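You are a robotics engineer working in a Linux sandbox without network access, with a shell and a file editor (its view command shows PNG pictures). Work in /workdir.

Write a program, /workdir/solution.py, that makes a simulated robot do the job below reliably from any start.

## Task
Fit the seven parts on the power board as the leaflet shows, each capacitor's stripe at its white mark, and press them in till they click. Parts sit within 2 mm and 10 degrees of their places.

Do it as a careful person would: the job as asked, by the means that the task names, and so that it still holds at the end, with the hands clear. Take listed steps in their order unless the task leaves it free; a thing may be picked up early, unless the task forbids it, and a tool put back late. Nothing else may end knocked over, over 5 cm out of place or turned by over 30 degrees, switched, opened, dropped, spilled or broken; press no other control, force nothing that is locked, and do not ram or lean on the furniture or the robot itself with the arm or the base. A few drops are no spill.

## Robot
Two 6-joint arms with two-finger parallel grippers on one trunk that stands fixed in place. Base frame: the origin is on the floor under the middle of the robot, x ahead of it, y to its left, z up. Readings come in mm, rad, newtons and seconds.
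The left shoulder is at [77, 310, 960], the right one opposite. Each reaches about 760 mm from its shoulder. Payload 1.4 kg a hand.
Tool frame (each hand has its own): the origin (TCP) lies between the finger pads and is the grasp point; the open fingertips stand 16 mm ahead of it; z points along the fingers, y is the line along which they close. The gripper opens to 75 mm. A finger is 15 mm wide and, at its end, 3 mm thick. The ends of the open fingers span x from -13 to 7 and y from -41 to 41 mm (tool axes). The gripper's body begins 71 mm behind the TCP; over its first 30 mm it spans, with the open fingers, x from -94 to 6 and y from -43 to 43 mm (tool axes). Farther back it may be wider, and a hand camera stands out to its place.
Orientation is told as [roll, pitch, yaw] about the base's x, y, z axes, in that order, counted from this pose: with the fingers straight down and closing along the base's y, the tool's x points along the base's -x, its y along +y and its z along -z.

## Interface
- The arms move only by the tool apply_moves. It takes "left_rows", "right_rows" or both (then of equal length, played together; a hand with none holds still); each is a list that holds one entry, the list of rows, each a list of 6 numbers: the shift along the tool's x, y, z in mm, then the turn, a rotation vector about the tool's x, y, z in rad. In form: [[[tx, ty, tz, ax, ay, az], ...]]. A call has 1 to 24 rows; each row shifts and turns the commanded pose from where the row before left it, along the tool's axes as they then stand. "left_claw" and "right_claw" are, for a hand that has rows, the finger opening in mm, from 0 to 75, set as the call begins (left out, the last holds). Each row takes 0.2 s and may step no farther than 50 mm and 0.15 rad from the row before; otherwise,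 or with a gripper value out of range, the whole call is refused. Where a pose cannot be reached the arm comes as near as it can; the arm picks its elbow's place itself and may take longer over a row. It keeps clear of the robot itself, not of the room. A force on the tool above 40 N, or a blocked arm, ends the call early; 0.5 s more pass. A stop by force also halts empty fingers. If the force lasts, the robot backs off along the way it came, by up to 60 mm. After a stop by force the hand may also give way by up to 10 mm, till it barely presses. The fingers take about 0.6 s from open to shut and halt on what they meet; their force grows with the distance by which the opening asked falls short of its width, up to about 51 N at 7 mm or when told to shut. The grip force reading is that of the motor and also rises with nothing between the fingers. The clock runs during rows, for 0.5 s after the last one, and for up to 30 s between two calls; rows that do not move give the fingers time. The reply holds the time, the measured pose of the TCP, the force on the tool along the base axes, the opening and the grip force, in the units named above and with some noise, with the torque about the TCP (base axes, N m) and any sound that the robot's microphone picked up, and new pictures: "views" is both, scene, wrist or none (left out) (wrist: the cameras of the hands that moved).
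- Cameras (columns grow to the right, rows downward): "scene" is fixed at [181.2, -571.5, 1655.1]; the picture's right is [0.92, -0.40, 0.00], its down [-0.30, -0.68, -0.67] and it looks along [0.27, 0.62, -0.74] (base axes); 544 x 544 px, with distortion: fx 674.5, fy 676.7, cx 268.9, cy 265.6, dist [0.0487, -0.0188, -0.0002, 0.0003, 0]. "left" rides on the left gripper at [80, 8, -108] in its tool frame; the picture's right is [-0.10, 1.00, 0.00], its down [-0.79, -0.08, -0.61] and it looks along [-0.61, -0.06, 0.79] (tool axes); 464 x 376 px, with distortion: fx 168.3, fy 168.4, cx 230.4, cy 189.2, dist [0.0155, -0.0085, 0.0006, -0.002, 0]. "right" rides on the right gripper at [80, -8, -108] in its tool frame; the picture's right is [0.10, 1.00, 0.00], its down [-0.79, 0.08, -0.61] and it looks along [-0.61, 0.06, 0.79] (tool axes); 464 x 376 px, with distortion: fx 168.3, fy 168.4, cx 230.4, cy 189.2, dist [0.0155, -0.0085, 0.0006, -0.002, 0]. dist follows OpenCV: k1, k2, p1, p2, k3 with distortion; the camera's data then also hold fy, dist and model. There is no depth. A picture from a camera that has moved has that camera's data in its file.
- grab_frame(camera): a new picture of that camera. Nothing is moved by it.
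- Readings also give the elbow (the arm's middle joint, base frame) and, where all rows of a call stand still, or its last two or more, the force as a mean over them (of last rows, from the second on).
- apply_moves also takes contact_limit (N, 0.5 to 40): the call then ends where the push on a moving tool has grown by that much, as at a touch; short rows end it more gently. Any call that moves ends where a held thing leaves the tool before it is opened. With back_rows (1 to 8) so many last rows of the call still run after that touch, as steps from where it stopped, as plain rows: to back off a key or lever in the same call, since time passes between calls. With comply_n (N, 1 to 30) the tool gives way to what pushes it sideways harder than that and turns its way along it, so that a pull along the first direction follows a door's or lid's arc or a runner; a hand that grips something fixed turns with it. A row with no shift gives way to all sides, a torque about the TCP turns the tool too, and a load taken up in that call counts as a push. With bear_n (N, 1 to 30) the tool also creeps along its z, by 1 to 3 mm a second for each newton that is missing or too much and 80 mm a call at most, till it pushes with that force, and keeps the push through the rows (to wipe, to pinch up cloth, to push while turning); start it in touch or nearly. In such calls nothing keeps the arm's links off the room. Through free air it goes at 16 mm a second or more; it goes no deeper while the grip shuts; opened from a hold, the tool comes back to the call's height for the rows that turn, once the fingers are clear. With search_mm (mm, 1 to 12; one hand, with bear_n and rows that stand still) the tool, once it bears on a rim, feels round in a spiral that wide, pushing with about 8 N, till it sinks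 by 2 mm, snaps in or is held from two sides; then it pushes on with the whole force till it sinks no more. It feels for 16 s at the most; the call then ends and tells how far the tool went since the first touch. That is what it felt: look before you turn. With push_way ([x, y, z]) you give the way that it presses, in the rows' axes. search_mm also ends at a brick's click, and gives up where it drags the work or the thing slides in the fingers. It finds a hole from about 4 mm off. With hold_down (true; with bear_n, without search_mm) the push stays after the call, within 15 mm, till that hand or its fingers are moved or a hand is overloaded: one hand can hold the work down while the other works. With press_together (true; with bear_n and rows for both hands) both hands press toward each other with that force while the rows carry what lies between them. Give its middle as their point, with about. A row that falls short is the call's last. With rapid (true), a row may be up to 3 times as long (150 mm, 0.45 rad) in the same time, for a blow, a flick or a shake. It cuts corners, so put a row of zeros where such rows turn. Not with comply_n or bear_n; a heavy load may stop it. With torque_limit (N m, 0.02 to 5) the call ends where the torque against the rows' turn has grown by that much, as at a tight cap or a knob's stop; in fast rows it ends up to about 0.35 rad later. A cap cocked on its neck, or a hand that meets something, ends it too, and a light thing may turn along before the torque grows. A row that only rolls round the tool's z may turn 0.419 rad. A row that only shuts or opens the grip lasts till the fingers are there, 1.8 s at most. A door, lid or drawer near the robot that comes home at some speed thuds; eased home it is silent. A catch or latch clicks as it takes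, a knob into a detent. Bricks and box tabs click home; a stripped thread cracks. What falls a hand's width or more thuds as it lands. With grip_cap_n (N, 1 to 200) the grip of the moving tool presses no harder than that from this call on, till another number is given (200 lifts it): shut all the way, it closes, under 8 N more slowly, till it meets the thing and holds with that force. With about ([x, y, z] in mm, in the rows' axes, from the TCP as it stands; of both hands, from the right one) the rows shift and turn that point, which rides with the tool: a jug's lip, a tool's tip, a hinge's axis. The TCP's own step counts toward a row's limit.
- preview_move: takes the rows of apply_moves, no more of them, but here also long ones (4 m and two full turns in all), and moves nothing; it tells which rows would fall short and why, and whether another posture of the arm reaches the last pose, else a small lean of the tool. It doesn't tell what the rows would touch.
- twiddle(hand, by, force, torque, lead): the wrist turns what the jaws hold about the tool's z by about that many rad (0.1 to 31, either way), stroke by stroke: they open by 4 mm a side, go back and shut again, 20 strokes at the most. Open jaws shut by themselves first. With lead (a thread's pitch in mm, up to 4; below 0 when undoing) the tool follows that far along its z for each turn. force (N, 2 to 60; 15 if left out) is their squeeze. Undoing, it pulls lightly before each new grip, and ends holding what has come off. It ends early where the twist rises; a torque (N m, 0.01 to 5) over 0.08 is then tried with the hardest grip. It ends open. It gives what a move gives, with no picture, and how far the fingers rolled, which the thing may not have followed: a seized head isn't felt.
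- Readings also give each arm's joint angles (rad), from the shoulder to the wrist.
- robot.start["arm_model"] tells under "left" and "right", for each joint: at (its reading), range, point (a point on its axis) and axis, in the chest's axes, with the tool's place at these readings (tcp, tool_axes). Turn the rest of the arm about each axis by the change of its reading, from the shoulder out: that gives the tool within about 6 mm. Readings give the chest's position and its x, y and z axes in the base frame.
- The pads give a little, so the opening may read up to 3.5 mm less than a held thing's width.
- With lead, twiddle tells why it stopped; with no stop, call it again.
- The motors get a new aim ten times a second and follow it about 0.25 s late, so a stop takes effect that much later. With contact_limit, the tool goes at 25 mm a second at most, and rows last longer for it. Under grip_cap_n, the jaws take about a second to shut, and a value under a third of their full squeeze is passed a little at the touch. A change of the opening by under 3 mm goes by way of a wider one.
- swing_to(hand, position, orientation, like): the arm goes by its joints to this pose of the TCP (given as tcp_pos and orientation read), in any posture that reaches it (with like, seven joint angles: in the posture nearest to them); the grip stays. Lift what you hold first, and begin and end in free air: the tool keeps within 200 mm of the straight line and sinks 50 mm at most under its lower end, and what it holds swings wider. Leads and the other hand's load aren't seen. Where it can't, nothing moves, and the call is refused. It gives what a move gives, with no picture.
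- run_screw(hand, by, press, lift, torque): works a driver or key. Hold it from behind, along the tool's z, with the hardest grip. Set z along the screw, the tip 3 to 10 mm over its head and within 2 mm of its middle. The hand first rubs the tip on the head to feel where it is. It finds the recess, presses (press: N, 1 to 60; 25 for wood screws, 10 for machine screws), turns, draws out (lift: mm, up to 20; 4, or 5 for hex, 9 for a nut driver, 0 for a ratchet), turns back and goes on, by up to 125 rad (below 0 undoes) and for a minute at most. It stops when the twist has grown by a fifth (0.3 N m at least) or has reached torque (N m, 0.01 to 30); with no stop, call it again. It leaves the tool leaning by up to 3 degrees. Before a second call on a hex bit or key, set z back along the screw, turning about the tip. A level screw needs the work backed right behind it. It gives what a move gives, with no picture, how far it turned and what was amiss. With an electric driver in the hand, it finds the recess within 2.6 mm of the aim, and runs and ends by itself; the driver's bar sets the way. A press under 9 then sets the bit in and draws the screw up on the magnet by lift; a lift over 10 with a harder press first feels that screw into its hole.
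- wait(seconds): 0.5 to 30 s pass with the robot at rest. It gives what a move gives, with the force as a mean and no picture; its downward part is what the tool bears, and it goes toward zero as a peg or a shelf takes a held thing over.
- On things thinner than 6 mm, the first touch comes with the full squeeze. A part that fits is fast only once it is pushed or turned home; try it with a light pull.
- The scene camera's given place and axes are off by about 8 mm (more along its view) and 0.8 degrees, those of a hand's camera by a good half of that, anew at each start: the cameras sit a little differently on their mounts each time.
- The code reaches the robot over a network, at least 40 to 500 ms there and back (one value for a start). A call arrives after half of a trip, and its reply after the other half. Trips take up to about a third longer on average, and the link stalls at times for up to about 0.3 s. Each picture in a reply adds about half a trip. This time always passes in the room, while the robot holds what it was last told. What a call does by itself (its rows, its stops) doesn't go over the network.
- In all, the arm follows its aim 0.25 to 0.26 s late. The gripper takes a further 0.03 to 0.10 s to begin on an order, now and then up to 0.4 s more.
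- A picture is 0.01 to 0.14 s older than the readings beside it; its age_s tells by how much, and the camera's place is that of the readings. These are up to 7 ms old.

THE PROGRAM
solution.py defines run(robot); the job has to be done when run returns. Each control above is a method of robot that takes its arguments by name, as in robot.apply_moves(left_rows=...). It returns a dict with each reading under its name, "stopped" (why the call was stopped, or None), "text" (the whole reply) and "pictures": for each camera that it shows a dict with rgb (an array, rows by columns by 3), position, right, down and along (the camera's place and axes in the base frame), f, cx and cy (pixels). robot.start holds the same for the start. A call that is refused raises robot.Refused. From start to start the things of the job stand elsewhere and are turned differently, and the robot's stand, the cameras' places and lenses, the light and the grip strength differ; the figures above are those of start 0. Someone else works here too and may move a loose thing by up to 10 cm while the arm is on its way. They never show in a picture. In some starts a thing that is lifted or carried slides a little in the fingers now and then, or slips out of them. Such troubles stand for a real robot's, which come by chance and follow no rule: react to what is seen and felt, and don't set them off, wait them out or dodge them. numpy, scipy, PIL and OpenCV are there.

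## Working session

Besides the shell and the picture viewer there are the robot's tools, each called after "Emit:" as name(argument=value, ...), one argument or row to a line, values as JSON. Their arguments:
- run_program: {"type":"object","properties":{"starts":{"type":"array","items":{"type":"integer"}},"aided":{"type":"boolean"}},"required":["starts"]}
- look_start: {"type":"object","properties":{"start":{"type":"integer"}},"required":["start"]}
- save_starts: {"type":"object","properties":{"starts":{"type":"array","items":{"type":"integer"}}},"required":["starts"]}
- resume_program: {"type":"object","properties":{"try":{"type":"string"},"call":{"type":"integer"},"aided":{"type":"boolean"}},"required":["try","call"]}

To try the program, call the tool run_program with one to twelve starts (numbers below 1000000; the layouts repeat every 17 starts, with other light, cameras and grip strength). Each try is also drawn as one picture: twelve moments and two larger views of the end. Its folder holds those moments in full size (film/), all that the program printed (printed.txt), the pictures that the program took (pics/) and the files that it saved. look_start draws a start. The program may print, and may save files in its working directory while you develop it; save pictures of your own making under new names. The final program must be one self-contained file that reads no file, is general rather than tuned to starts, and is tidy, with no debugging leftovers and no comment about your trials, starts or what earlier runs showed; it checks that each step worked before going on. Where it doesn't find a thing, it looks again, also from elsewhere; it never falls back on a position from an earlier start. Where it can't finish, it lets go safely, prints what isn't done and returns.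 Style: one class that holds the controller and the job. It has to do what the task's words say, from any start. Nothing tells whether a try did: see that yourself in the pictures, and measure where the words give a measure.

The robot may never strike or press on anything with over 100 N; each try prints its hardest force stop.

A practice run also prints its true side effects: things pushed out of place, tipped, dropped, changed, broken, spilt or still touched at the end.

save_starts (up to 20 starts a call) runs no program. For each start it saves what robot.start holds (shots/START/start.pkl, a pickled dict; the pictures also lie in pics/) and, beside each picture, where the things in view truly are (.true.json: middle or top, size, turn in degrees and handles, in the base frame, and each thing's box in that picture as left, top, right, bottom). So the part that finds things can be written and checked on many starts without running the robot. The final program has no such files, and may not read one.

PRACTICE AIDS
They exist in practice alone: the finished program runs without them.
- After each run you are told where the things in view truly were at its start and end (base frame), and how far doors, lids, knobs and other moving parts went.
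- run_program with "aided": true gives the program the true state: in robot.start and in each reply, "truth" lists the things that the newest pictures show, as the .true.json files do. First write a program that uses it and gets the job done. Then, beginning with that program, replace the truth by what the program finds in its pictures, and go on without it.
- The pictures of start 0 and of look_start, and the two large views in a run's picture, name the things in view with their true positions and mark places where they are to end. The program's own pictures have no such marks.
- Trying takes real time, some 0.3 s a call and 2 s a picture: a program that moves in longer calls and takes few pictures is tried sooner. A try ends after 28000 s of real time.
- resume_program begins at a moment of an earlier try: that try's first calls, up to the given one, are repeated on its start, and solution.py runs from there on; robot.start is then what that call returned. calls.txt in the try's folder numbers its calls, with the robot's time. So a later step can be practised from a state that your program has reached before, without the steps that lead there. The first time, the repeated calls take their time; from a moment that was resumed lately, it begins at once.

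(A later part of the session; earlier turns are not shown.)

```bash
cd /workdir; cat src/00_head* src/10_cam* src/20_hand*
```

```text
"""Fits the seven parts on the power board.

The hands' cameras find the board, whose print also calibrates the arms. Each part is found by fitting
a model of it to the pictures, picked up, passed to the other hand where it lies the wrong way, set
into its holes and pressed home. Lengths are in mm, angles in rad, poses are 4x4 matrices.
"""
import contextlib
import functools
import itertools
import math
import re
from types import SimpleNamespace as Record

import cv2
import numpy as np
from numpy.linalg import inv, norm
from scipy.spatial import ConvexHull
from scipy.spatial.transform import Rotation

cv2.setNumThreads(1)
DEG = math.pi / 180
UP = np.array([0.0, 0.0, 1.0])
TABLE_Z, BLOCK_Z, BOARD_Z = 760.0, 776.0, 791.0
TRUNK_X = 140.0


# ---------------------------------------------------------------- geometry

def turn(vector):
    return cv2.Rodrigues(np.array(vector, float))[0]


def turn_of(matrix):
    return cv2.Rodrigues(np.ascontiguousarray(matrix[:3, :3]))[0].ravel()


def rot_x(a):
    c, s = math.cos(a), math.sin(a)
    return np.array([[1, 0, 0], [0, c, -s], [0, s, c]])


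def rot_y(a):
    c, s = math.cos(a), math.sin(a)
    return np.array([[c, 0, s], [0, 1, 0], [-s, 0, c]])


def rot_z(a):
    c, s = math.cos(a), math.sin(a)
    return np.array([[c, -s, 0], [s, c, 0], [0, 0, 1]])


def pose(rotation=None, place=(0, 0, 0)):
    result = np.eye(4)
    result[:3, 3] = place
    if rotation is not None:
        result[:3, :3] = rotation
    return result


def shift(x=0.0, y=0.0, z=0.0):
    return pose(None, (x, y, z))


def twist(six):
    return pose(turn(six[3:]), six[:3])


def twist_of(frame):
    return np.r_[frame[:3, 3], turn_of(frame)]


def carry(frame, points):
    """Points, given in a frame or in each of a stack of frames, in the outer frame."""
    if frame.ndim > 2:
        return points @ frame[:, :3, :3].swapaxes(1, 2) + frame[:, None, :3, 3]
    return np.asarray(points) @ frame[:3, :3].T + frame[:3, 3]


def unit(vector):
    return np.asarray(vector) / (norm(vector) + 1e-12)


def turn_between(a, b):
    """The shortest turn that takes direction a to direction b."""
    axis = np.cross(a, b)
    if norm(axis) < 1e-9:
        axis = 1e-12 * np.cross(a, (0.6, 0.8, 0.1))
    return turn(axis / norm(axis) * math.atan2(norm(axis), np.dot(a, b)))


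def angle_between(a, b):
    return math.atan2(norm(np.cross(a, b)), np.dot(a, b))


def skew(v):
    return np.array([[0, -v[2], v[1]], [v[2], 0, -v[0]], [-v[1], v[0], 0]])


def line(start, end, step=40.0, angle=0.13):
    """Poses along the straight way from start to end."""
    way, spin = end[:3, 3] - start[:3, 3], turn_of(start[:3, :3].T @ end[:3, :3])
    count = max(1, math.ceil(max(norm(way) / step, norm(spin) / angle)))
    return [pose(start[:3, :3] @ turn(spin * k / count), start[:3, 3] + way * k / count)
            for k in range(1, count + 1)]


# ---------------------------------------------------------------- the arms

SIDE = {"left": 1, "right": -1}
OTHER = {"left": "right", "right": "left"}
DOWN = np.diag([-1.0, 1.0, -1.0])
ROOT = {hand: np.array([60.0, 300.0 * side, 960.0]) for hand, side in SIDE.items()}
WRIST_TO_TCP = np.array([44.0, 0.0, 166.3])
UPPER_ARM, FOREARM, FOREARM_BEND = 264.0, math.hypot(245, 60), math.atan2(60, 245)
LOWEST = np.array([-2.5, -1.51, 0.39, -1.51, -1.51, -2.035])
HIGHEST = np.array([2.5, 2.03, 3.03, 1.51, 1.51, 2.035])
DEAD_BAND = np.array([0.0043, 0.0135, 0.009, 0.008, 0.007, 0.007])
STIFFNESS = np.array([80, 80, 80, 10, 10, 10]) * 1e3
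PLAY = 0.003
# Spread and usual value of an arm's unknowns: joint zeros, sag per N m, play, base pose, camera mount.
SPREAD = np.r_[[0.03] * 6, 1e-5, 3e-4, 8e-4, 2e-3, 2e-3, 2e-3, 1e-3, [4e-4] * 5,
               [2.0] * 3, [0.008] * 3, 4.0, 4.0, 8.0, [0.01] * 3]
USUAL = np.r_[[0] * 6, 0, 5e-4, 1.7e-3, 5.5e-3, 6e-3, 6e-3, -2.8e-3, -5e-4, 0, 0, -7e-4, -8e-4, [0] * 12]


def tool_pose(place, yaw=0.0, pitch=0.0, roll=0.0):
    """The fingers point down, then lean forward by pitch, and the whole is turned by yaw."""
    return pose(rot_z(yaw) @ rot_y(-pitch) @ rot_x(roll) @ DOWN, place)


def chain(hand, q):
    """A point on each joint's axis, the axes, and the tool's pose."""
    yaw = rot_z(q[0])
    upper, fore, wrist = yaw @ rot_y(q[1]), yaw @ rot_y(q[1] + q[2] - math.pi / 2), yaw @ rot_y(sum(q[1:4]) - math.pi)
    shoulder = ROOT[hand] + 20 * yaw[:, 0]
    elbow = shoulder + UPPER_ARM * upper[:, 2]
    knuckle = elbow + fore @ (245, 0, 60)
    centre = knuckle - 74 * wrist[:, 2]
    tool = wrist @ rot_x(q[4]) @ rot_z(q[5]) @ DOWN
    points = np.array([ROOT[hand], shoulder, elbow, knuckle, centre, centre])
    axes = np.array([UP, yaw[:, 1], yaw[:, 1], yaw[:, 1], wrist[:, 0], -tool[:, 2]])
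    return points, axes, pose(tool, centre + tool @ WRIST_TO_TCP)


def forward(hand, q):
    return chain(hand, q)[2]


def solve(hand, frames):
    """The joint angles of a tool pose, or of a stack of them, whatever the joints' stops; nan if it is too far."""
    m = np.moveaxis(frames[..., :3, :3] @ DOWN, (-2, -1), (0, 1))
    x, y, z = np.moveaxis(frames[..., :3, 3] - frames[..., :3, :3] @ WRIST_TO_TCP - ROOT[hand], -1, 0)
    yaw = np.arctan2(y, x)
    ahead, aside = np.cos(yaw) * m[0] + np.sin(yaw) * m[1], np.cos(yaw) * m[1] - np.sin(yaw) * m[0]
    pitch = np.arctan2(ahead[2], m[2, 2])
    out, high = np.hypot(x, y) + 74 * np.sin(pitch) - 20, z + 74 * np.cos(pitch)
    bend = (out * out + high * high - UPPER_ARM ** 2 - FOREARM ** 2) / (2 * UPPER_ARM * FOREARM)
    bend = np.arccos(np.where(abs(bend) > 1, np.nan, bend))
    lean = np.arctan2(out, high) - np.arctan2(FOREARM * np.sin(bend), UPPER_ARM + FOREARM * np.cos(bend))
    elbow = bend + FOREARM_BEND
    return np.stack([yaw, lean, elbow, pitch + math.pi - lean - elbow,
                     -np.arctan2(aside[2], np.hypot(aside[0], aside[1])), np.arctan2(aside[0], aside[1])], -1)


def leeway(q):
    """How far the joints are from the nearest stop."""
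    return np.nan_to_num(np.minimum(q - LOWEST, HIGHEST - q).min(-1), nan=-1.0)


def inverse(hand, frame, margin=0.0):
    """The joint angles of a tool pose; None where the arm can't take it with that margin to its stops."""
    q = solve(hand, frame)
    return q if leeway(q) >= margin else None


def jacobian(hand, q, point):
    """How a point on the tool shifts and how the tool turns with each joint."""
    points, axes, _ = chain(hand, q)
    return np.vstack([np.cross(axes, point - points).T, axes.T])


def gravity_torque(hand, q):
    points, axes, tool = chain(hand, q)
    masses = np.array([1.4, 1.0, 0.45, 0.35, 0.55]) * 9.81e-3
    centres = np.array([(points[1] + points[2]) / 2, (points[2] + points[3]) / 2, 0.3 * points[3] + 0.7 * points[4],
                        points[4] + 10 * tool[:3, 2], points[4] + tool[:3, :3] @ (8, 0, 75)])
    borne = np.triu(np.ones((6, 6)))[:, 1:] * masses
    lever = borne @ centres - borne.sum(1)[:, None] * points
    return lever[:, 0] * axes[:, 1] - lever[:, 1] * axes[:, 0]


def joint_error(hand, unknowns, q, slack):
    """By how much the links stand off their motors' readings."""
    return unknowns[:6] + unknowns[6:12] * gravity_torque(hand, q) + unknowns[12:18] * slack


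def base_error(hand, unknowns):
    return pose(None, ROOT[hand]) @ twist(unknowns[18:24]) @ pose(None, -ROOT[hand])


def true_pose(hand, unknowns, q, slack):
    return base_error(hand, unknowns) @ forward(hand, q + joint_error(hand, unknowns, q, slack))


def joint_line(hand, start, end, step=45.0, angle=0.14):
    """Joint angles along the straight way in joint space, near enough to each other for one row each."""
    count = max(1, math.ceil(abs(end - start).max() / angle))
    while True:
        way = [start + (end - start) * k / count for k in range(count + 1)]
        frames = [forward(hand, q) for q in way]
        longest = max(max(norm(a[:3, 3] - b[:3, 3]) / step, norm(turn_of(a[:3, :3].T @ b[:3, :3])) / angle)
                      for a, b in zip(frames, frames[1:]))
        if longest <= 1:
            return way[1:]
        count = max(count + 1, int(count * longest))


# ---------------------------------------------------------------- cameras

def blur(image, sigma):
    return cv2.GaussianBlur(image, (0, 0), sigma)


def make_lens(picture):
    """A camera's inner data, with the ray of every pixel."""
    matrix = np.array([[picture["f"], 0, picture["cx"]], [0, picture["fy"], picture["cy"]], [0, 0, 1.0]])
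    dist = np.array(picture["dist"], float)
    rows, columns = picture["rgb"].shape[:2]
    grid = np.dstack(np.meshgrid(np.arange(columns), np.arange(rows))).reshape(-1, 1, 2).astype(float)
    rays = cv2.undistortPointsIter(grid, matrix, dist, None, None, (3, 20, 1e-6))
    straight = cv2.initUndistortRectifyMap(matrix, dist, None, matrix, (columns, rows), cv2.CV_32FC1)
    return Record(matrix=matrix, dist=dist, f=picture["f"], size=(columns, rows), straight=straight,
                  rays=rays.reshape(rows, columns, 2).astype(np.float32))


def balanced(view):
    return view.rgb / view.white.astype(np.float32)


def camera_pose(picture):
    axes = np.c_[picture["right"], picture["down"], picture["along"]]
    return pose(Rotation.from_matrix(axes).as_matrix(), picture["position"])


def project(lens, camera, points):
    """Pixels of points; those behind the camera or far to its side get a place outside the picture."""
    local = (np.reshape(points, (-1, 3)) - camera[:3, 3]) @ camera[:3, :3]
    depth = np.maximum(local[:, 2], 1e-3)
    x, y = local[:, 0] / depth, local[:, 1] / depth
    k1, k2, p1, p2, k3 = lens.dist
    r = np.minimum(x * x + y * y, 3.6)
    gain = 1 + r * (k1 + r * (k2 + r * k3))
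    pixels = np.c_[x * gain + 2 * p1 * x * y + p2 * (r + 2 * x * x), y * gain + p1 * (r + 2 * y * y) + 2 * p2 * x * y]
    pixels = pixels * lens.matrix[(0, 1), (0, 1)] + lens.matrix[:2, 2]
    pixels[r >= 3.6] = -999
    return pixels


def in_picture(lens, pixels, border=2):
    return ((pixels >= border) & (pixels <= np.array(lens.size) - 1 - border)).all(-1)


def fine_rays(lens, box, factor):
    """Rays through a grid that is factor times finer than the pixels of box (left, top, right, bottom)."""
    left, top, right, bottom = box
    return cv2.resize(lens.rays[top:bottom, left:right], None, fx=factor, fy=factor, interpolation=cv2.INTER_LINEAR)


def on_plane(rays, camera, height=0.0):
    """Where rays meet a level plane: x, y and depth."""
    r = camera[:3, :3].astype(np.float32)
    way = [rays[..., 0] * r[i, 0] + rays[..., 1] * r[i, 1] + r[i, 2] for i in range(3)]
    depth = np.float32(height - camera[2, 3]) / np.minimum(way[2], -1e-3)
    return depth * way[0] + np.float32(camera[0, 3]), depth * way[1] + np.float32(camera[1, 3]), depth


def from_above(lens, camera, image, xs, ys, height):
    """The picture as a map of a level plane."""
    cells = np.c_[(xs[1] - xs[0], 0, 0), (0, ys[1] - ys[0], 0), (xs[0], ys[0], height) - camera[:3, 3]]
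    warp = lens.matrix @ camera[:3, :3].T @ cells
    result = cv2.warpPerspective(cv2.remap(image, *lens.straight, cv2.INTER_LINEAR), warp, (len(xs), len(ys)),
                                 flags=cv2.INTER_LINEAR | cv2.WARP_INVERSE_MAP)
    result[warp[2, 0] * np.arange(len(xs)) + warp[2, 1] * np.arange(len(ys))[:, None] + warp[2, 2] < 1] = 0
    return result


def aimed_camera(target, distance, elevation, bearing, high, wide, spin):
    """A hand camera's place and its tool's axes, for a look at target. The angles are in degrees:
    high and wide tell where in the picture the target appears, spin rolls the hand about the line of sight."""
    aim = rot_z(bearing * DEG) @ rot_y((elevation - 90) * DEG) @ DOWN
    return pose(aim @ rot_z(spin * DEG) @ rot_y((37.6 - high) * DEG) @ rot_x(wide * DEG), target - distance * aim[:, 2])


# ---------------------------------------------------------------- the board's print

PRINT_SCALE = 8
OUTLINES = [(0, 20, 31.7, 27.7), (-43, -26, 23.7, 15.7), (3, -26.3, 25.7, 16.3), (52.4, -28, 24, 14.8)]
RINGS = [(-44, 20, 11.85, 14.1), (44, 29, 7.35, 9.7), (44, 2, 7.35, 9.7)]
HOLES = [(-44, 25), (-44, 15), (-4, 30), (4, 30), (-9, 10), (9, 10), (44, 31.5), (44, 26.5), (44, 4.5), (44, -0.5),
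         (-50.5, -26), (-35.5, -26), (-6, -27.5), (12, -27.5), (3, -32), (45, -28), (55, -28), (50, -32.5)]
CHIPS = [(-23, -8), (-18, -8), (27, -8), (27, 16), (27, 36)]


def draw_print():
    """The board's white print and pads, over 140 x 100 mm about its middle."""
    image = np.zeros((200 * PRINT_SCALE, 280 * PRINT_SCALE), np.uint8)

    def fill(points, shade):
        pixels = (np.array(points) + (70, 50)) * 2 * PRINT_SCALE - 0.5
        cv2.fillPoly(image, [np.round(pixels * 16).astype(np.int32)], shade, 8, 4)

    def arc(u, v, radius, half=math.pi):
        return [(u + radius * math.sin(a), v - radius * math.cos(a)) for a in np.linspace(-half, half, 60)]

    def box(u, v, width, height):
        return [(u + a * width / 2, v + b * height / 2) for a, b in ((-1, -1), (1, -1), (1, 1), (-1, 1))]

    for u, v, width, height in OUTLINES:
        fill(box(u, v, width + 0.6, height + 0.6), 255)
        fill(box(u, v, width - 0.6, height - 0.6), 0)
    for u, v, radius, reach in RINGS:
        fill(arc(u, v, radius + 0.3), 255)
        fill(arc(u, v, radius - 0.3), 0)
        fill([(u, v)] + arc(u, v, reach, 55 * DEG), 255)
    for u, v in HOLES:
        fill(arc(u, v, 2.0), 170)
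        fill(arc(u, v, 1.1), 0)
    for u, v in CHIPS:
        fill(box(u, v, 1.6, 3.2), 170)
    fill(arc(0, 3.5, 1.8), 190)
    return blur(cv2.resize(image, None, fx=0.5, fy=0.5, interpolation=cv2.INTER_AREA).astype(np.float32) / 255, 1.0)


PRINT = draw_print()


def search_print(lens, camera, red, reach, yaws, heights):
    """Coarse match of the print near where camera (its pose in the board's frame) expects it."""
    def detail(image):
        return blur(image, 1.2) - blur(image, 4)

    pattern = detail(cv2.resize(PRINT, (140, 100), interpolation=cv2.INTER_AREA))[10:-10, 6:-6]
    xs, ys = np.arange(-64 - reach, 64 + reach) + 0.5, np.arange(-40 - reach, 40 + reach) + 0.5
    best = (-1.0, camera)
    for height, yaw in itertools.product(heights, yaws):
        trial = pose(rot_z(yaw), (0, 0, height)) @ camera
        seen = np.clip(detail(from_above(lens, trial, red, xs, ys, 0.0)), -0.03, 0.08)
        scores = cv2.matchTemplate(seen, pattern, cv2.TM_CCOEFF_NORMED)
        row, column = np.unravel_index(scores.argmax(), scores.shape)
        if scores.max() > best[0]:
            best = (scores.max(), shift(reach - column, reach - row) @ trial)
    return best[1]


def align_print(lens, camera, red, hidden, sigmas):
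    """Refines the camera's pose in the board's frame. Gives it, its covariance and the match; None if unseen."""
    for sigma in np.repeat(sigmas, 2):
        u, v, depth = on_plane(lens.rays, camera)
        inside = (abs(u) < 64) & (abs(v) < 39) & ~hidden
        if inside.sum() < 500:
            return None
        left, top, width, height = cv2.boundingRect(inside.astype(np.uint8))
        crop = np.s_[top:top + height, left:left + width]
        mask = cv2.erode(inside[crop].astype(np.float32), np.ones((3, 3)), borderValue=0)
        near, wide, used = blur(mask, sigma) + 1e-6, blur(mask, 2 * sigma + 2) + 1e-6, mask > 0
        if used.sum() < 300:
            return None

        def band(image):
            return (blur(image * mask, sigma) / near - blur(image * mask, 2 * sigma + 2) / wide)[used]

        u, v, _ = on_plane(fine_rays(lens, (left, top, left + width, top + height), 3), camera)
        drawn = cv2.remap(PRINT, (u + 70) * PRINT_SCALE - 0.5, (v + 50) * PRINT_SCALE - 0.5, cv2.INTER_LINEAR)
        drawn = blur(cv2.resize(drawn, (width, height), interpolation=cv2.INTER_AREA), 0.8)
        x, y, z = lens.rays[crop][..., 0], lens.rays[crop][..., 1], depth[crop]
        gy, gx = (g * np.float32(lens.f) for g in np.gradient(drawn))
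        slopes = np.stack([band(s) for s in (gx / z, gy / z, -(gx * x + gy * y) / z, -gx * x * y - gy * (1 + y * y),
                                             gx * (1 + x * x) + gy * x * y, gy * x - gx * y)], 1).astype(float)
        expected, seen = band(drawn), band(red[crop])
        gain = expected @ seen / (expected @ expected + 1e-9)
        if gain < 0.02:
            return None
        miss = seen / gain - expected
        weight = 1 / (1 + (miss / 0.12) ** 2)
        normal = slopes.T @ (slopes * weight[:, None]) + 1e-6 * np.eye(6)
        camera = camera @ twist(np.linalg.solve(normal, slopes.T @ (miss * weight)))
    match = expected @ seen / math.sqrt((expected @ expected) * (seen @ seen))
    return camera, inv(normal) * np.mean(weight * miss ** 2) * 40, match


# ---------------------------------------------------------------- the hand's shape, in its tool frame

TIP_Z, FLAT_X, PALM_Z = 15.5, 6.5, -62.0
FINGER_Z = np.array([PALM_Z, -52, -40, -30, -19, -9, 0, 6, 11, TIP_Z])
FINGER_BACK = np.array([-97, -82, -61, -49, -38, -28.5, -20, -14.5, -10, -5.5])
FINGER_THICK = np.array([23.5, 23.5, 19, 15, 10.5, 7, 4.7, 3.7, 3.2, 2.8])


def outside(*beyond):
    """The distance from a shape, given how far a point lies beyond its bounds in ways square to each other."""
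    farthest = functools.reduce(np.maximum, beyond)
    return np.where(farthest > 0, np.sqrt(sum(np.maximum(part, 0) ** 2 for part in beyond)), farthest)


def box_distance(points, half):
    return outside(*(abs(points[..., k]) - half[k] for k in range(len(half))))


def box_points(half, spacing):
    """Points on the faces of a box about the origin."""
    grid = np.array(list(itertools.product(*(np.linspace(-h, h, math.ceil(2 * h / spacing) + 1) for h in half))))
    return grid[box_distance(grid, np.array(half)) > -1e-6]


def hand_boxes(hand, opening):
    """Middles and half sizes of the palm, the motor, the camera's stalk and the camera."""
    side = SIDE[hand]
    return (np.array([(-45, 0, -82), (-44, 0, -150), (28, 4 * side, -118), (81, 8 * side, -114)], float),
            np.array([(52, max(46, opening / 2 + 24), 20), (29, 29, 50), (45, 9, 7), (15, 12, 15)], float))


def off_pad(x, z):
    """How far a point lies outside the outline of the fingers, seen along the line that they close on."""
    along = np.maximum(np.maximum(z - TIP_Z, PALM_Z - z), (np.interp(z, FINGER_Z, FINGER_BACK) - x) * 0.72)
    return outside(along, x - FLAT_X)


def pad_share(x, z):
    """How well the fingers hold at a point."""
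    return np.clip((-off_pad(x, z) - 0.3) / 2.5, 0, 1)


def finger_distance(points, opening, stroke=0.0):
    """Distance of points from the fingers, with the room that each sweeps when it opens by a further stroke."""
    x, y, z = points[..., 0], abs(points[..., 1]) - opening / 2, points[..., 2]
    return outside(off_pad(x, z), np.maximum(-y, (y - stroke - np.interp(z, FINGER_Z, FINGER_THICK)) * 0.95))


def body_distance(points, hand, opening):
    return np.min([box_distance(points - middle, half) for middle, half in zip(*hand_boxes(hand, opening))], 0)


def hand_distance(points, hand, opening):
    return np.minimum(finger_distance(points, opening), body_distance(points, hand, opening))


def finger_points(opening, stroke=0.0):
    x = FLAT_X + (FINGER_BACK - FLAT_X) * np.array([0, 0.33, 0.67, 1])[:, None, None]
    y = (opening / 2 + (FINGER_THICK + stroke) * np.array([0, 1, 0, 1])[:, None]) * np.array([1, 1, -1, -1])[:, None]
    return np.stack(np.broadcast_arrays(x, y, FINGER_Z), -1).reshape(-1, 3)


@functools.lru_cache(None)
def body_points(hand, opening):
    return np.vstack([middle + box_points(half, 36) for middle, half in zip(*hand_boxes(hand, opening))])


@functools.lru_cache(None)
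def hand_points(hand, opening):
    return np.vstack([finger_points(opening), body_points(hand, opening)])


def arm_balls(hand, q):
    """Middles and radii of balls that cover the arm from its shoulder to its wrist."""
    _, shoulder, elbow, knuckle, wrist, _ = chain(hand, q)[0]
    middles = np.vstack([np.linspace(shoulder, elbow, 5), np.linspace(elbow, knuckle, 6)[1:],
                         (knuckle + wrist) / 2, wrist])
    return middles, np.array([55, 50, 50, 50, 62, 58, 52, 48, 46, 48, 48, 44.0])
```

```bash
cd /workdir; cat src/30_parts* src/35_grasp* src/40_fit*
```

```text
# ---------------------------------------------------------------- the parts

# Each material's usual colour, and how much its brightness and its hue vary from face to face.
MATERIALS = dict(black=((0.16, 0.16, 0.18), 0.10, 0.02), blue=((0.16, 0.25, 0.55), 0.12, 0.08),
                 white=((0.75, 0.75, 0.75), 0.18, 0.03), metal=((0.46, 0.46, 0.49), 0.24, 0.06),
                 yellow=((0.68, 0.56, 0.10), 0.16, 0.12), red=((0.6, 0.15, 0.1), 0.12, 0.08),
                 copper=((0.42, 0.22, 0.08), 0.13, 0.07), green=((0.18, 0.36, 0.17), 0.12, 0.07),
                 pink=((0.68, 0.48, 0.55), 0.2, 0.08))
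OPPONENT = np.array([[1 / 3, 1 / 3, 1 / 3], [0.5, 0, -0.5], [-0.25, 0.5, -0.25]], np.float32)
PIN_LENGTH = 5.0
FACES, STRIPE = 16, 14


def slab(material, x, y, z):
    low, high = np.array([x, y, z], float).T
    return Record(material=material, axis=None, middle=(low + high) / 2, half=(high - low) / 2)


def rod(material, axis, middle, radius, length, stripe=0.0):
    half = np.full(3, float(radius))
    half[axis] = length / 2
    return Record(material=material, axis=axis, middle=np.array(middle, float), half=half, stripe=stripe)


def pinch(axis, faces, *patches, force=200):
    """Two faces across an axis, and the ranges along the other two axes where fingers find a hold on them."""
    spots = np.array([spot for patch in patches
                      for spot in itertools.product(*(np.arange(low + 0.5, high) for low, high in patch))])
    return Record(way=np.eye(3)[axis], width=faces[1] - faces[0], force=force,
                  spots=np.insert(spots, axis, np.mean(faces), 1))


def resting_ways(points, middle):
    """The directions in a part that can point up while it lies on a level face."""
    faces = ConvexHull(points - middle).equations
    feet = -faces[:, :3] * faces[:, 3:]
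    steady = (feet @ faces[:, :3].T + faces[:, 3]).max(1) < 0.15
    ways = [UP]
    for face in sorted(faces[steady], key=lambda face: -face[3]):
        if all(angle_between(-face[:3], way) > 25 * DEG for way in ways):
            ways.append(-face[:3])
    return np.array(ways)


def flips(centre, *turns):
    """Turns of a part about a point in it, each given as degrees about its x, y and z."""
    return [pose(None, centre) @ pose(rot_x(x * DEG) @ rot_y(y * DEG) @ rot_z(z * DEG)) @ inv(pose(None, centre))
            for x, y, z in turns]


def make_kind(name, solids, pins, bodies, pinches, twins, half_turn=False):
    """A part in its own frame: the origin is the middle of its seat and the axes are the board's.

    solids are what is seen of it, bodies the simpler shapes that bound it, pinches where it can be gripped,
    twins the turns after which it looks much the same."""
    solids = solids + [rod("metal", 2, (x, y, -2.2), 0.55, 4.4) for x, y in pins]
    tips = np.array([(x, y, -PIN_LENGTH) for x, y in pins])
    points = [tips]
    for body in bodies:
        surface = box_points(body.half, 5.5)
        if body.axis is not None:
            across = [k for k in range(3) if k != body.axis]
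            surface[:, across] /= np.maximum(norm(surface[:, across], axis=1) / body.half[across[0]], 1)[:, None]
        points.append(surface + body.middle)
    points = np.vstack(points)
    low, high = points[len(tips):].min(0), points[len(tips):].max(0)
    middle = (low + high) / 2
    materials = ["white" if face >= STRIPE else solid.material for solid in solids for face in range(FACES)]
    shades = [MATERIALS[material] for material in materials]
    return Record(name=name, solids=solids, tips=tips, bodies=bodies, points=points, half_turn=half_turn,
                  pinches=pinches, twins=twins,
                  middle=middle, half=(high - low) / 2, height=high[2], radius=norm(points - middle, axis=1).max(),
                  round=len(bodies) == 1 and bodies[0].axis is not None, rests=resting_ways(points, middle),
                  materials=np.array([list(MATERIALS).index(material) for material in materials]),
                  colours=np.array([colour for colour, _, _ in shades]),
                  spreads=np.array([(light, hue, hue * 0.6) for _, light, hue in shades]))


def capacitor(name, material, radius, height, pitch):
    can = rod(material, 2, (0, 0, height / 2), radius, height, stripe=31.5 * DEG)
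    return make_kind(name, [can, rod("metal", 2, (0, 0, height - 0.4), 0.7 * radius, 1.0)],
                     [(0, -pitch / 2), (0, pitch / 2)], [can], [pinch(0, (-radius, radius), ((-2, 2), (0, height)))],
                     flips(can.middle, (0, 180, 0), *((0, 0, spin) for spin in range(60, 360, 60))))


def barrel_jack():
    body, nose = slab("black", (-11, 7), (-6.4, 6.4), (0, 11)), rod("metal", 0, (9, 0, 5.9), 4.5, 4)
    solids = [body, nose, rod("black", 0, (10.6, 0, 5.9), 2.75, 1.0), slab("metal", (-8.5, -6.2), (-6.6, 6.6), (3.1, 11.2)),
              slab("metal", (-0.5, 3.5), (-1, 1), (10, 11.1))]
    pins = [(-7.4, 0), (2.6, 0), (-2.4, -4.5)]
    return make_kind("barrel jack", solids, pins, [body, nose],
                     [pinch(0, (-11, 11), ((-3, 3), (2, 10))), pinch(1, (-6.5, 6.5), ((-11, 7), (0, 11))),
                      pinch(2, (-PIN_LENGTH, 11), *(((x - 1.5, x + 1.4), (y - 1.5, y + 1.4)) for x, y in pins), force=12)],
                     flips((0, 0, 5.7), (90, 0, 0), (180, 0, 0), (270, 0, 0), (0, 0, 180)))


def ring_choke():
    base = slab("black", (-11, 11), (-7, 7), (0, 3))
    solids = [base]
    for angle in np.arange(14) * 360 / 14:
        wound = abs(math.sin(angle * DEG)) > 0.3
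        x, z = 7.1 * math.sin(angle * DEG), 13.6 + 7.1 * math.cos(angle * DEG)
        solids.append(rod("copper" if wound else "green", 1, (x, 0, z), 3.1, 8 if wound else 5.8))
    return make_kind("ring choke", solids, [(-7.5, 0), (7.5, 0)], [base, rod("copper", 1, (0, 0, 13.6), 10.4, 10)],
                     [pinch(0, (-10.7, 10.7), ((-5, 5), (11.3, 15.3)), ((-7, 7), (0, 3))),
                      pinch(1, (-5, 5), ((-7, 7), (6, 21)))], flips((0, 0, 12), (0, 180, 0)), half_turn=True)


def transformer():
    base, core = slab("black", (-13, 13), (-13, 13), (0, 3.9)), slab("black", (-14.9, 14.9), (-5.9, 5.9), (3.9, 25.1))
    winding = slab("yellow", (-9.6, 9.6), (-11.2, 11.2), (5.5, 21.2))
    solids = [base, core, winding, slab("yellow", (-15.1, 15.1), (-4.3, 4.3), (5.8, 25.3)),
              rod("red", 2, (0, -8.2, 21.3), 2.3, 0.8)]
    return make_kind("transformer", solids, [(-4, 10), (4, 10), (-9, -10), (9, -10)], [base, core, winding],
                     [pinch(0, (-15, 15), ((-6, 6), (4, 25))), pinch(1, (-11.5, 11.5), ((-9, 9), (6, 21)))],
                     flips((0, 0, 12), (0, 0, 180)))


def heat_sink():
    chip = slab("black", (-5.1, 5.1), (-7.3, -2.6), (0, 13.5))
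    solids = [slab("metal", (-12, 12), (-2.6, 0.5), (0, 27.3)), chip, slab("metal", (-5.1, 5.1), (-3.6, -2.6), (13.5, 20.4)),
              rod("black", 1, (0, -4.7, 17.1), 2.55, 2)]
    solids += [slab("metal", (x - 0.7, x + 0.7), (0.5, 7.4), (0, 27.3)) for x in np.linspace(-11.3, 11.3, 6)]
    return make_kind("heat sink", solids, [(-9, -1.2), (9, -1.2), (0, -5.7)],
                     [slab("metal", (-12, 12), (-2.6, 7.4), (0, 27.3)), chip],
                     [pinch(0, (-12, 12), ((-2.7, 7.3), (0, 27))), pinch(1, (-7.5, 7.5), ((-5, 5), (0, 13)))],
                     flips((0, 2.4, 13.5), (180, 0, 0), (0, 180, 0), (0, 0, 180)))


JACK, CHOKE, TRANSFORMER, HEAT_SINK = barrel_jack(), ring_choke(), transformer(), heat_sink()
SMALL_CAP = capacitor("small capacitor", "blue", 6.5, 21.2, 5)
LARGE_CAP = capacitor("large capacitor", "black", 11, 31.5, 10)
# The leaflet's steps: what goes where on the board.
LEAFLET = [(JACK, (52.4, -28)), (CHOKE, (-43, -26)), (SMALL_CAP, (44, 29)), (SMALL_CAP, (44, 2)),
           (TRANSFORMER, (0, 20)), (HEAT_SINK, (3, -26.3)), (LARGE_CAP, (-44, 20))]


def part_distance(kind, points):
    """Distance of points, given in the part's frame, from its body."""
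    nearest = np.inf
    for body in kind.bodies:
        local, half = points - body.middle, body.half
        if body.axis is not None:
            across = [k for k in range(3) if k != body.axis]
            local = np.stack([norm(local[..., across], axis=-1), local[..., body.axis]], -1)
            half = half[[across[0], body.axis]]
        nearest = np.minimum(nearest, box_distance(local, half))
    return nearest


def grown(kind, margin):
    """A part's bodies with a margin all round."""
    return [Record(axis=body.axis, middle=body.middle, half=body.half + margin, stripe=0) for body in kind.bodies]


def fixture(frame, half):
    return Record(pose=frame, back=inv(frame), half=np.array(half, float))


# ---------------------------------------------------------------- grasps

GRASP = np.dtype([("tool", float, (4, 4)), ("width", float), ("area", float), ("centre", float, 3)])
APPROACH_ROOM, RELEASE_ROOM = 14.0, 8.0
BODY_MARGIN, HANDS_MARGIN = 7.0, 18.0
STAND_OFF, HOVER = 34.0, 45.0
PASSING, LAYING_DOWN, PAIRS = 1.5, 11.5, 24000
SETBACKS = 8
SIDES = np.array([unit(way) for way in itertools.product((-2, -1, 0, 1, 2), repeat=3) if 2 in np.abs(way)])


def grasps_of(kind):
    """The ways to grip a part: the tool's pose in its frame, the opening, the area held and that area's centre."""
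    found = []
    for hold, side, angle in itertools.product(kind.pinches, (1, -1), range(0, 360, 15)):
        across, along = side * hold.way, turn(hold.way * angle * DEG) @ np.roll(hold.way, 1)
        axes, middle = np.c_[np.cross(across, along), across, along], hold.spots.mean(0)
        spots, points = (hold.spots - middle) @ axes, (kind.points - middle) @ axes
        wider = points[abs(points[:, 1]) > hold.width / 2 + 0.7]
        x, z = (grid.reshape(-1, 1) for grid in np.meshgrid(np.arange(-15.5, 18, 1.5), np.arange(-27, 0.1, 1.5)))
        held = pad_share(spots[:, 0] - x, spots[:, 2] - z)
        free = (off_pad(wider[:, 0] - x, wider[:, 2] - z) > 1.5).all(1)
        for k in np.flatnonzero(free & (held.sum(1) > max(14, kind.radius - 2))):
            found.append((pose(axes, middle + axes @ (x[k, 0], 0, z[k, 0])), hold.width, held[k].sum(),
                          held[k] @ hold.spots / held[k].sum()))
    return np.array(found, GRASP)


def spun(grasps, angles):
    """The grasps, turned about the part's own axis by each of the angles."""
    result = np.tile(grasps, (len(angles), 1))
    for row, angle in zip(result, angles):
        row["tool"], row["centre"] = pose(rot_z(angle)) @ row["tool"], row["centre"] @ rot_z(angle).T
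    return result.ravel()


def pinch_of(kind, grip):
    return max(kind.pinches, key=lambda hold: abs(hold.way @ grip[1, :3]))


def grasp_of(kind, grip):
    """The grasp that a part's pose in the hand amounts to."""
    hold = pinch_of(kind, grip)
    x, _, z = carry(grip, hold.spots).T
    held = pad_share(x, z) + 1e-6
    return np.array((inv(grip), hold.width, held.sum(), held @ hold.spots / held.sum()), GRASP)


def centred(kind, grip):
    """A part's pose in the hand, once the fingers have brought it to their middle and squared it up."""
    way, centre = pinch_of(kind, grip).way, grasp_of(kind, grip)["centre"]
    if kind.round:
        way, centre = grip[1, :3] * (1, 1, 0), centre * UP
    way, centre = grip[:3, :3] @ way, carry(grip, centre)
    return pose(turn_between(way, (0, np.sign(way[1]), 0)), centre * (1, 0, 1)) @ pose(None, -centre) @ grip


def followed(kind, tool, old, new):
    """A tool's pose, moved along with a part from old to new; a round part's spin doesn't count."""
    if kind.round:
        new = pose(turn_between(old[:3, 2], new[:3, 2]) @ old[:3, :3], new[:3, 3])
    return new @ inv(old) @ tool


def passing_costs(hand, give, takes, eye):
    """Rates the other hand's grasps on a part that hand holds by the grasp give; inf where the hands would meet.

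    eye is the place of the other hand's camera on its tool: it should see the part, and not against the hand."""
    costs, width = np.full(len(takes), np.inf), round(float(give["width"]))
    for opening in np.unique(takes["width"]):
        some, opening = np.flatnonzero(takes["width"] == opening), round(opening)
        across = inv(give["tool"]) @ takes["tool"][some]
        giving, taking = (hand, width, RELEASE_ROOM / 2), (OTHER[hand], opening, APPROACH_ROOM / 2 - 2)
        tips = finger_points(*taking[1:]).reshape(4, 4, -1, 3)[::3, ::2, -5:].reshape(-1, 3)
        clear = finger_distance(carry(across, tips), *giving[1:]).min(1) > 2
        some, across, gaps = some[clear], across[clear], []
        for frames, one, two in ((across, taking, giving), (inv(across), giving, taking)):
            fingers, body = carry(frames, finger_points(*one[1:])), carry(frames, body_points(*one[:2]))
            gaps += [finger_distance(fingers, *two[1:]),
                     body_distance(np.hstack([fingers[:, ::5], body]), *two[:2]) - HANDS_MARGIN]
        gaps = np.hstack(gaps).min(1)
        centre = carry(inv(give["tool"]), takes["centre"][some])
        ray = centre - carry(across, eye[None])[:, 0]
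        sight = centre[:, None] + ray[:, None] * np.r_[-0.7:-0.05:0.05, 0.15:1:0.1][:, None]
        blocked = np.clip(1 - hand_distance(sight, hand, width) / 8, 0, 1)
        costs[some] = (np.where(gaps > 2, 9 / np.maximum(gaps, 1), np.inf)
                       + 2 * blocked[:, :13].max(1) + 0.7 * blocked[:, 13:].max(1))
    return costs


# ---------------------------------------------------------------- drawing a part and fitting it to pictures

NOISE = np.array([0.06, 0.035, 0.025], np.float32)
PICTURE_BLUR = 0.85
EVIDENCE = 0.15
SCAN_STEP = 1.4
SURE = 250.0


def ray_ways(rays, camera):
    r = camera[..., None, None, :3, :3].astype(np.float32)
    return [rays[..., 0] * r[..., k, 0] + rays[..., 1] * r[..., k, 1] + r[..., k, 2] for k in range(3)]


def cast(solids, rays, camera):
    """Depth and face number where each ray meets the solids; camera, or a stack of them, is given in their frame."""
    way = ray_ways(rays, camera)
    per = [1 / np.where(abs(w) < 1e-6, np.float32(1e-6), w) for w in way]
    span = [abs(p) for p in per]
    depth, label = np.full(way[0].shape, np.inf, np.float32), np.full(way[0].shape, -1, np.int16)
    for number, solid in enumerate(solids):
        offset = np.moveaxis(np.float32(solid.middle - camera[..., None, None, :3, 3]), -1, 0)
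        half = solid.half.tolist()
        axes = range(3) if solid.axis is None else [solid.axis]
        enter = [offset[k] * per[k] - half[k] * span[k] for k in axes]
        leave = [near + 2 * half[k] * span[k] for near, k in zip(enter, axes)]
        if solid.axis is not None:
            i, j = (k for k in range(3) if k != solid.axis)
            square = way[i] * way[i] + way[j] * way[j] + 1e-9
            aside = way[i] * offset[j] - way[j] * offset[i]
            inside = half[i] ** 2 * square - aside * aside
            middle, chord = (way[i] * offset[i] + way[j] * offset[j]) / square, np.sqrt(abs(inside)) / square
            chord = np.copysign(chord, inside)
< truncated lines 283-300 >
...ays, camera, opening, grow):
    """Depth at which rays meet the fingers, grown by a margin; camera is given in the tool's frame."""
    way, depth = np.stack(ray_ways(rays, camera)), np.full(rays.shape[:2], np.inf, np.float32)
    for side, (thick, slope, front) in itertools.product((1, -1), ((4.9, 0.16, TIP_Z), (2.5, 0.42, -5))):
        planes = np.array([(1, 0, 0, FLAT_X), (0, 0, 1, front), (0, 0, -1, 100), (-0.72, 0, 0.69, 14.6),
                           (0, -side, 0, -opening / 2), (0, side, slope, opening / 2 + thick)])
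        planes[:, 3] += grow * np.array([1, 1, 1, 1, 0.3, 1])
        rate = np.tensordot(planes[:, :3].astype(np.float32), way, 1)
        reach = np.float32(planes[:, 3] - planes[:, :3] @ camera[:3, 3])[:, None, None] / (rate + 1e-9)
        near, far = np.where(rate < 0, reach, 0).max(0), np.where(rate < 0, np.inf, reach).min(0)
        depth = np.where(near < far, np.minimum(depth, near), depth)
    return depth


def spread_over(image, known, sigma=1.5):
    """Fills in an image from its known pixels."""
    total = weight = 0
    known = known.astype(np.float32)
    for scale, share in ((1, 1), (2.5, 1e-2), (8, 1e-4)):
        total = total + share * blur(image * known[..., None], sigma * scale)
        weight = weight + share * blur(known, sigma * scale)
    return (total + 1e-9 * image) / (weight[..., None] + 1e-9)


def ray_grid(half, f, factor=1):
    steps = ((np.arange((2 * half + 1) * factor) + 0.5) / factor - 0.5 - half) / f
    return np.dstack(np.meshgrid(steps, steps)).astype(np.float32)


def make_shot(view, camera, centre, radius, step):
    """What a camera at the same place would show that looks straight at a ball, with pixels of at least step mm."""
    local = (centre - camera[:3, 3]) @ camera[:3, :3]
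    turned = pose(turn_between(UP, local))
    grain = norm(local) / view.lens.f * max(local[2] / norm(local), 0.4) ** 1.5
    step = max(step, 0.9 * grain)
    half, f = math.ceil(radius / step) + 2, norm(local) / step
    rays = ray_grid(half, f)
    pixels = project(view.lens, inv(turned), np.dstack([rays, np.ones(rays.shape[:2])])).reshape(rays.shape)
    smooth = 0.5 * math.sqrt(max((step / grain) ** 2 - 1, 0.1))
    rgb = cv2.remap(blur(balanced(view), smooth), pixels.astype(np.float32), None, cv2.INTER_CUBIC)
    return Record(view=view, camera=camera @ turned, turned=turned, f=f, half=half, step=step, rays=rays,
                  fine=ray_grid(half, f, 2), rgb=rgb, image=rgb @ OPPONENT.T, ground=None, weight=min(step / grain, 1.5),
                  blur=math.hypot(PICTURE_BLUR, smooth) * grain / step, slip=0.7, shifted=np.zeros(3),
                  ceiling=255 / view.white, cover=np.full(rays.shape[:2], np.inf, np.float32),
                  usable=in_picture(view.lens, pixels, 1))


def ground_of(shot, known):
    """What a shot would show without the things in it, given the pixels that show bare ground."""
    filled = np.where(known[..., None], shot.image, spread_over(shot.image, known))
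    return cv2.medianBlur(filled.astype(np.float32), 5)


def misfit(difference, spread=NOISE):
    return np.log1p(((difference / spread) ** 2).sum(-1) / 6)


def scan(kind, turns, shots, centre, offsets):
    """Rates a part in each of the turns with its middle at centre plus each of the offsets. More is better."""
    frames = np.array([pose(rotation, centre - rotation @ kind.middle) for rotation in turns])
    used, total = np.unique(kind.materials), 0
    for shot in shots:
        gains = []
        for colour, light, hue in (list(MATERIALS.values())[number] for number in used):
            spread = np.hypot(NOISE, (light, hue, 0.6 * hue))
            lit, shaded = (misfit(shot.image - OPPONENT @ np.minimum(np.multiply(colour, share), shot.ceiling), spread)
                           for share in (1, 0.6))
            gains.append(misfit(shot.image - shot.ground) - np.minimum(lit + 0.15, shaded + 0.22))
        gains = np.clip(gains, -1, 1).astype(np.float32) * (shot.usable & (shot.cover == np.inf))
        size = min(math.ceil(kind.radius / shot.step), shot.half)
        label = cast(kind.solids, ray_grid(size, shot.f), inv(frames) @ shot.camera)[1]
        drawn = np.where(label < 0, -1, kind.materials[label])[:, None] == used[:, None, None]
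        local = (centre + offsets - shot.camera[:3, 3]) @ shot.camera[:3, :3]
        moves = np.rint(local[..., :2] / local[..., 2:] * shot.f).astype(int)
        reach = abs(moves).max()
        rim = reach + size - shot.half
        gains = np.pad(gains, ((0, 0), (rim, rim), (rim, rim))) if rim >= 0 else gains[:, -rim:rim, -rim:rim]
        windows = np.lib.stride_tricks.sliding_window_view(gains, drawn.shape[1:]).reshape((2 * reach + 1) ** 2, -1)
        scores = drawn.reshape(len(frames), -1).astype(np.float32) @ windows.T
        cells = (moves[..., 1] + reach) * (2 * reach + 1) + moves[..., 0] + reach
        total = total + shot.step ** 2 * np.take_along_axis(scores, np.broadcast_to(cells, (len(frames), cells.shape[-1])), 1)
    return total / len(shots)


def compare(kind, frame, shot, soften=0.0, slopes=True):
    """Draws a part into a shot with the colours that fit best. Gives the cost and its normal equations."""
    depth, label = cast(kind.solids, shot.fine, inv(frame) @ shot.camera)
    size = len(shot.rays)
    result = Record(cost=0.0, normal=np.zeros((6, 6)), pull=np.zeros(6), area=0, miss=1.0)
    present = np.bincount(label.ravel() + 1, minlength=1) > 0
    present[0] = True
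    faces = np.flatnonzero(present[1:])
    if not len(faces):
        return result
    pixel = (np.arange(2 * size)[:, None] // 2 * size + np.arange(2 * size) // 2) * (len(faces) + 1)
    shares = np.bincount((pixel + np.cumsum(present)[label + 1] - 1).ravel(), minlength=size * size * (len(faces) + 1))
    shares = blur(shares.reshape(size, size, -1).astype(np.float32) / 4, math.hypot(shot.blur, soften))
    behind, shares = shares[..., :1], shares[..., 1:]
    depth = np.minimum(np.minimum(depth[::2, ::2], depth[1::2, 1::2]), np.minimum(depth[::2, 1::2], depth[1::2, ::2]))
    hidden = (shot.cover < depth) | (shot.cover < np.inf) & (behind[..., 0] > 0.1)
    usable = blur((shot.usable & ~hidden).astype(np.float32), 0.5 + soften) > 0.85
    ground = shot.ground
    if ground is None:
        known = (behind[..., 0] > 0.98) & usable
        ground = np.where(known[..., None], shot.image, spread_over(shot.image, known))
    image, ground = (blur(a, soften) if soften else a for a in (shot.image, ground))
    near = usable & (behind[..., 0] < 0.99)
    if near.sum() < 10:
        return result
    share, wanted = shares[near], (image - behind * ground)[near]
    usual = np.minimum(kind.colours[faces], shot.ceiling) @ OPPONENT.T
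    stiff = (6 + share.sum(0)[:, None] / 4) * (NOISE / kind.spreads[faces]) ** 2
    weight = np.ones(len(share), np.float32)
    for _ in range(2):
        gram, target = share.T @ (share * weight[:, None]), (share * weight[:, None]).T @ wanted
        systems = gram + stiff.T[:, :, None] * np.eye(len(faces))
        colours = np.linalg.solve(systems, (target + stiff * usual).T[..., None])[..., 0].T.astype(np.float32)
        miss = (wanted - share @ colours) / NOISE
        weight = 1 / (1 + (miss ** 2).sum(1) / 6)
    odd_colours = (stiff * ((colours - usual) / NOISE) ** 2).sum()
    result.cost = shot.weight * (6 * (-np.log(weight) - misfit((image - ground)[near])).sum() + odd_colours)
    result.area, result.miss = near.sum(), float(-np.log(weight).mean())
    result.drawn = (shares @ colours + behind * ground, usable)  #DBG
    if slopes:
        gy, gx = ((a - b * ground)[near] * (shot.f / NOISE)
                  for a, b in zip(np.gradient(shares @ colours, axis=(0, 1)), np.gradient(1 - behind, axis=(0, 1))))
        solid = depth < np.inf
        z = (blur(np.where(solid, depth, 0), 1.0 + soften) / (blur(solid.astype(np.float32), 1.0 + soften) + 1e-12))[near]
        z = np.maximum(z, 20)[:, None]
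        x, y = shot.rays[near].T[..., None]
        push = np.stack([gx / z, gy / z, -(gx * x + gy * y) / z], -1) @ shot.camera[:3, :3].T
        lever = carry(shot.camera, np.c_[x * z, y * z, z]) - carry(frame, kind.middle)
        slope = -np.concatenate([push, np.cross(lever[:, None], push)], -1)
        for k in range(3):
            weighted = slope[:, k] * weight[:, None]
            shared = share.T @ weighted
            result.normal += shot.weight * (slope[:, k].T @ weighted - shared.T @ np.linalg.solve(systems[k], shared))
            result.pull += shot.weight * weighted.T @ miss[:, k]
    return result


def nudged(kind, frame, step):
    """A part's pose after a small shift and a turn about its middle, both along the world's axes."""
    middle = carry(frame, kind.middle)
    return pose(None, middle + step[:3]) @ pose(turn(step[3:])) @ pose(None, -middle) @ frame


def apart(kind, frame, other):
    """The step that takes a part from the pose other to the pose frame."""
    return np.r_[carry(frame, kind.middle) - carry(other, kind.middle), turn_of(frame[:3, :3] @ other[:3, :3].T)]


def trusting(*spreads):
    return np.diag(1 / np.square(spreads))


def refine(kind, frame, shots, prior, softens):
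    """Fits a part's pose to shots, each of which may be off by its slip.

    prior tells, for a pose, the step by which it is off from what is expected and the information on that."""
    slips = np.array([shot.shifted for shot in shots])
    stiff = np.repeat([1 / shot.slip ** 2 for shot in shots], 3)
    for soften in softens:
        off, trust = prior(frame)
        normal, pull = np.diag(np.r_[[0.03] * 3, [6.0] * 3, stiff]), np.r_[-trust @ off, -stiff * slips.ravel()]
        normal[:6, :6] += trust
        for number, shot in enumerate(shots):
            fit = compare(kind, pose(None, slips[number]) @ frame, shot, soften)
            spread = np.c_[np.eye(6), np.kron(np.eye(len(shots))[number], np.eye(6, 3))]
            normal += EVIDENCE / (1 + soften ** 2) * spread.T @ fit.normal @ spread
            pull += EVIDENCE / (1 + soften ** 2) * spread.T @ fit.pull
        step = np.linalg.solve(normal, pull)
        step *= 1.25 / max(1, norm(step[:3]) / 3, norm(step[3:6]) / 0.25)
        frame, slips = nudged(kind, frame, step[:6]), slips + step[6:].reshape(-1, 3)
    fits = [compare(kind, pose(None, slip) @ frame, shot, slopes=False) for slip, shot in zip(slips, shots)]
    (off, trust), area = prior(frame), sum(fit.area for fit in fits)
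    return Record(kind=kind, pose=frame, slips=slips, spread=inv(normal)[:6, :6], area=area,
                  cost=EVIDENCE * sum(fit.cost for fit in fits) + off @ trust @ off + stiff @ slips.ravel() ** 2,
                  miss=sum(fit.miss * fit.area for fit in fits) / area if area else 9.0)


def resting(kind, frame):
    """The turn about a level axis by which a part is off from lying flat, and the heights it could lie at."""
    up = frame[2, :3]
    way = kind.rests[(kind.rests @ up).argmax()]
    if kind.round and abs(way[2]) < 0.5:
        way = unit(up * (1, 1, 0))
    above = ((kind.middle - kind.points) @ way).max()
    floors = [TABLE_Z, BLOCK_Z, BOARD_Z] + [BLOCK_Z - PIN_LENGTH, BOARD_Z - PIN_LENGTH] * bool(way[2] > 0.99)
    return turn_of(turn_between(UP, frame[:3, :3] @ way)), np.array(floors) + above


def lying_prior(kind, tilt, drop):
    """Expects a part to lie flat on the table, a block or the board, but gives way where it plainly doesn't."""
    def prior(frame):
        lean, heights = resting(kind, frame)
        gaps = carry(frame, kind.middle)[2] - heights
        off = np.r_[0, 0, gaps[abs(gaps).argmin()], lean]
        lean_spread, drop_spread = math.hypot(tilt, norm(lean) / 4), math.hypot(drop, off[2] / 3)
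        return off, trusting(1e3, 1e3, drop_spread, lean_spread, lean_spread, 1e3)
    return prior


def holding_prior(kind, grip, slide, tilt, spin):
    """Expects a part near a pose in the hand; the fingers leave it free to slide and tilt between them."""
    spread = np.diag(np.square([slide, 0.6, slide, 0.012, tilt, 0.012]))
    spread[3:, 3:] += kind.round * spin ** 2 * np.outer(grip[:3, 2], grip[:3, 2])
    trust = inv(spread)
    return lambda frame: (apart(kind, frame, grip), trust)


def distinct(fits, count):
    """The best of the fits that differ from each other."""
    kept = []
    for fit in sorted(fits, key=lambda fit: fit.cost):
        if len(kept) < count and not any(alike(fit, other) for other in kept):
            kept.append(fit)
    return kept


def alike(fit, other, angle=27 * DEG):
    if fit.kind is not other.kind:
        return False
    steps = [apart(fit.kind, fit.pose @ pose(rot_z(spin)), other.pose) for spin in (0, math.pi)[:1 + fit.kind.half_turn]]
    return any(norm(step[:3]) < 7 and norm(step[3:]) < angle for step in steps)


def weigh(part, fits):
    """Gives the best of the fits, and keeps all that come near it as the ways in which the part may be turned."""
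    fits = distinct(fits, 6)
    best = fits[0]
    part.ways = [Record(turn=inv(best.pose) @ fit.pose, cost=fit.cost - best.cost)
                 for fit in fits if fit.kind is best.kind and fit.cost < best.cost + SURE]
    return best


def lined_up(kind, frame, shot, reach):
    """The shift across a shot's line of sight, by up to reach, at which a part fits it best."""
    steps = np.linspace(-reach, reach, 5)
    moves = [shot.camera[:3, :2] @ step for step in itertools.product(steps, steps) if norm(step) < 1.2 * reach]
    return min(moves, key=lambda move: (move @ move) / shot.slip ** 2
               + EVIDENCE * compare(kind, pose(None, move) @ frame, shot, 1.0, slopes=False).cost)


def lying_guesses(kind, shots, centre, reach, floors, thorough):
    """The likeliest ways in which a part of this kind lies near centre, with its lowest point at one of the floors.

    A thorough list is longer, and holds the best guess for each face that the part can rest on."""
    ways = list(kind.rests)
    if kind.round:
        ways = [UP, -UP] + [rot_z(spin * DEG) @ (1, 0, 0) for spin in range(0, 360, 60)]
    turns = np.array([rot_z(yaw * DEG) @ turn_between(way, UP) for way in ways for yaw in range(0, 360, 20)])
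    steps = np.arange(-reach, reach + 0.1, SCAN_STEP)
    level = np.array([(x, y, 0) for x in steps for y in steps if math.hypot(x, y) <= reach])
    heights = ((kind.middle - kind.points) @ turns[:, 2].T).max(0)[:, None] + floors
    offsets = (level + (heights - centre[2])[..., None, None] * UP).reshape(len(turns), -1, 3)
    scores = scan(kind, turns, shots, centre, offsets)
    guesses = [Record(kind=kind, cost=-row.max(), pose=pose(rotation, centre + moves[row.argmax()] - rotation @ kind.middle))
               for rotation, moves, row in zip(turns, offsets, scores)]
    if thorough:
        return distinct(distinct(guesses, 10) + [distinct(guesses[k:k + 18], 1)[0] for k in range(0, len(turns), 18)], 20)
    return distinct([guess for guess in guesses if -guess.cost > max(0.6 * scores.max(), 5)], 5)
```

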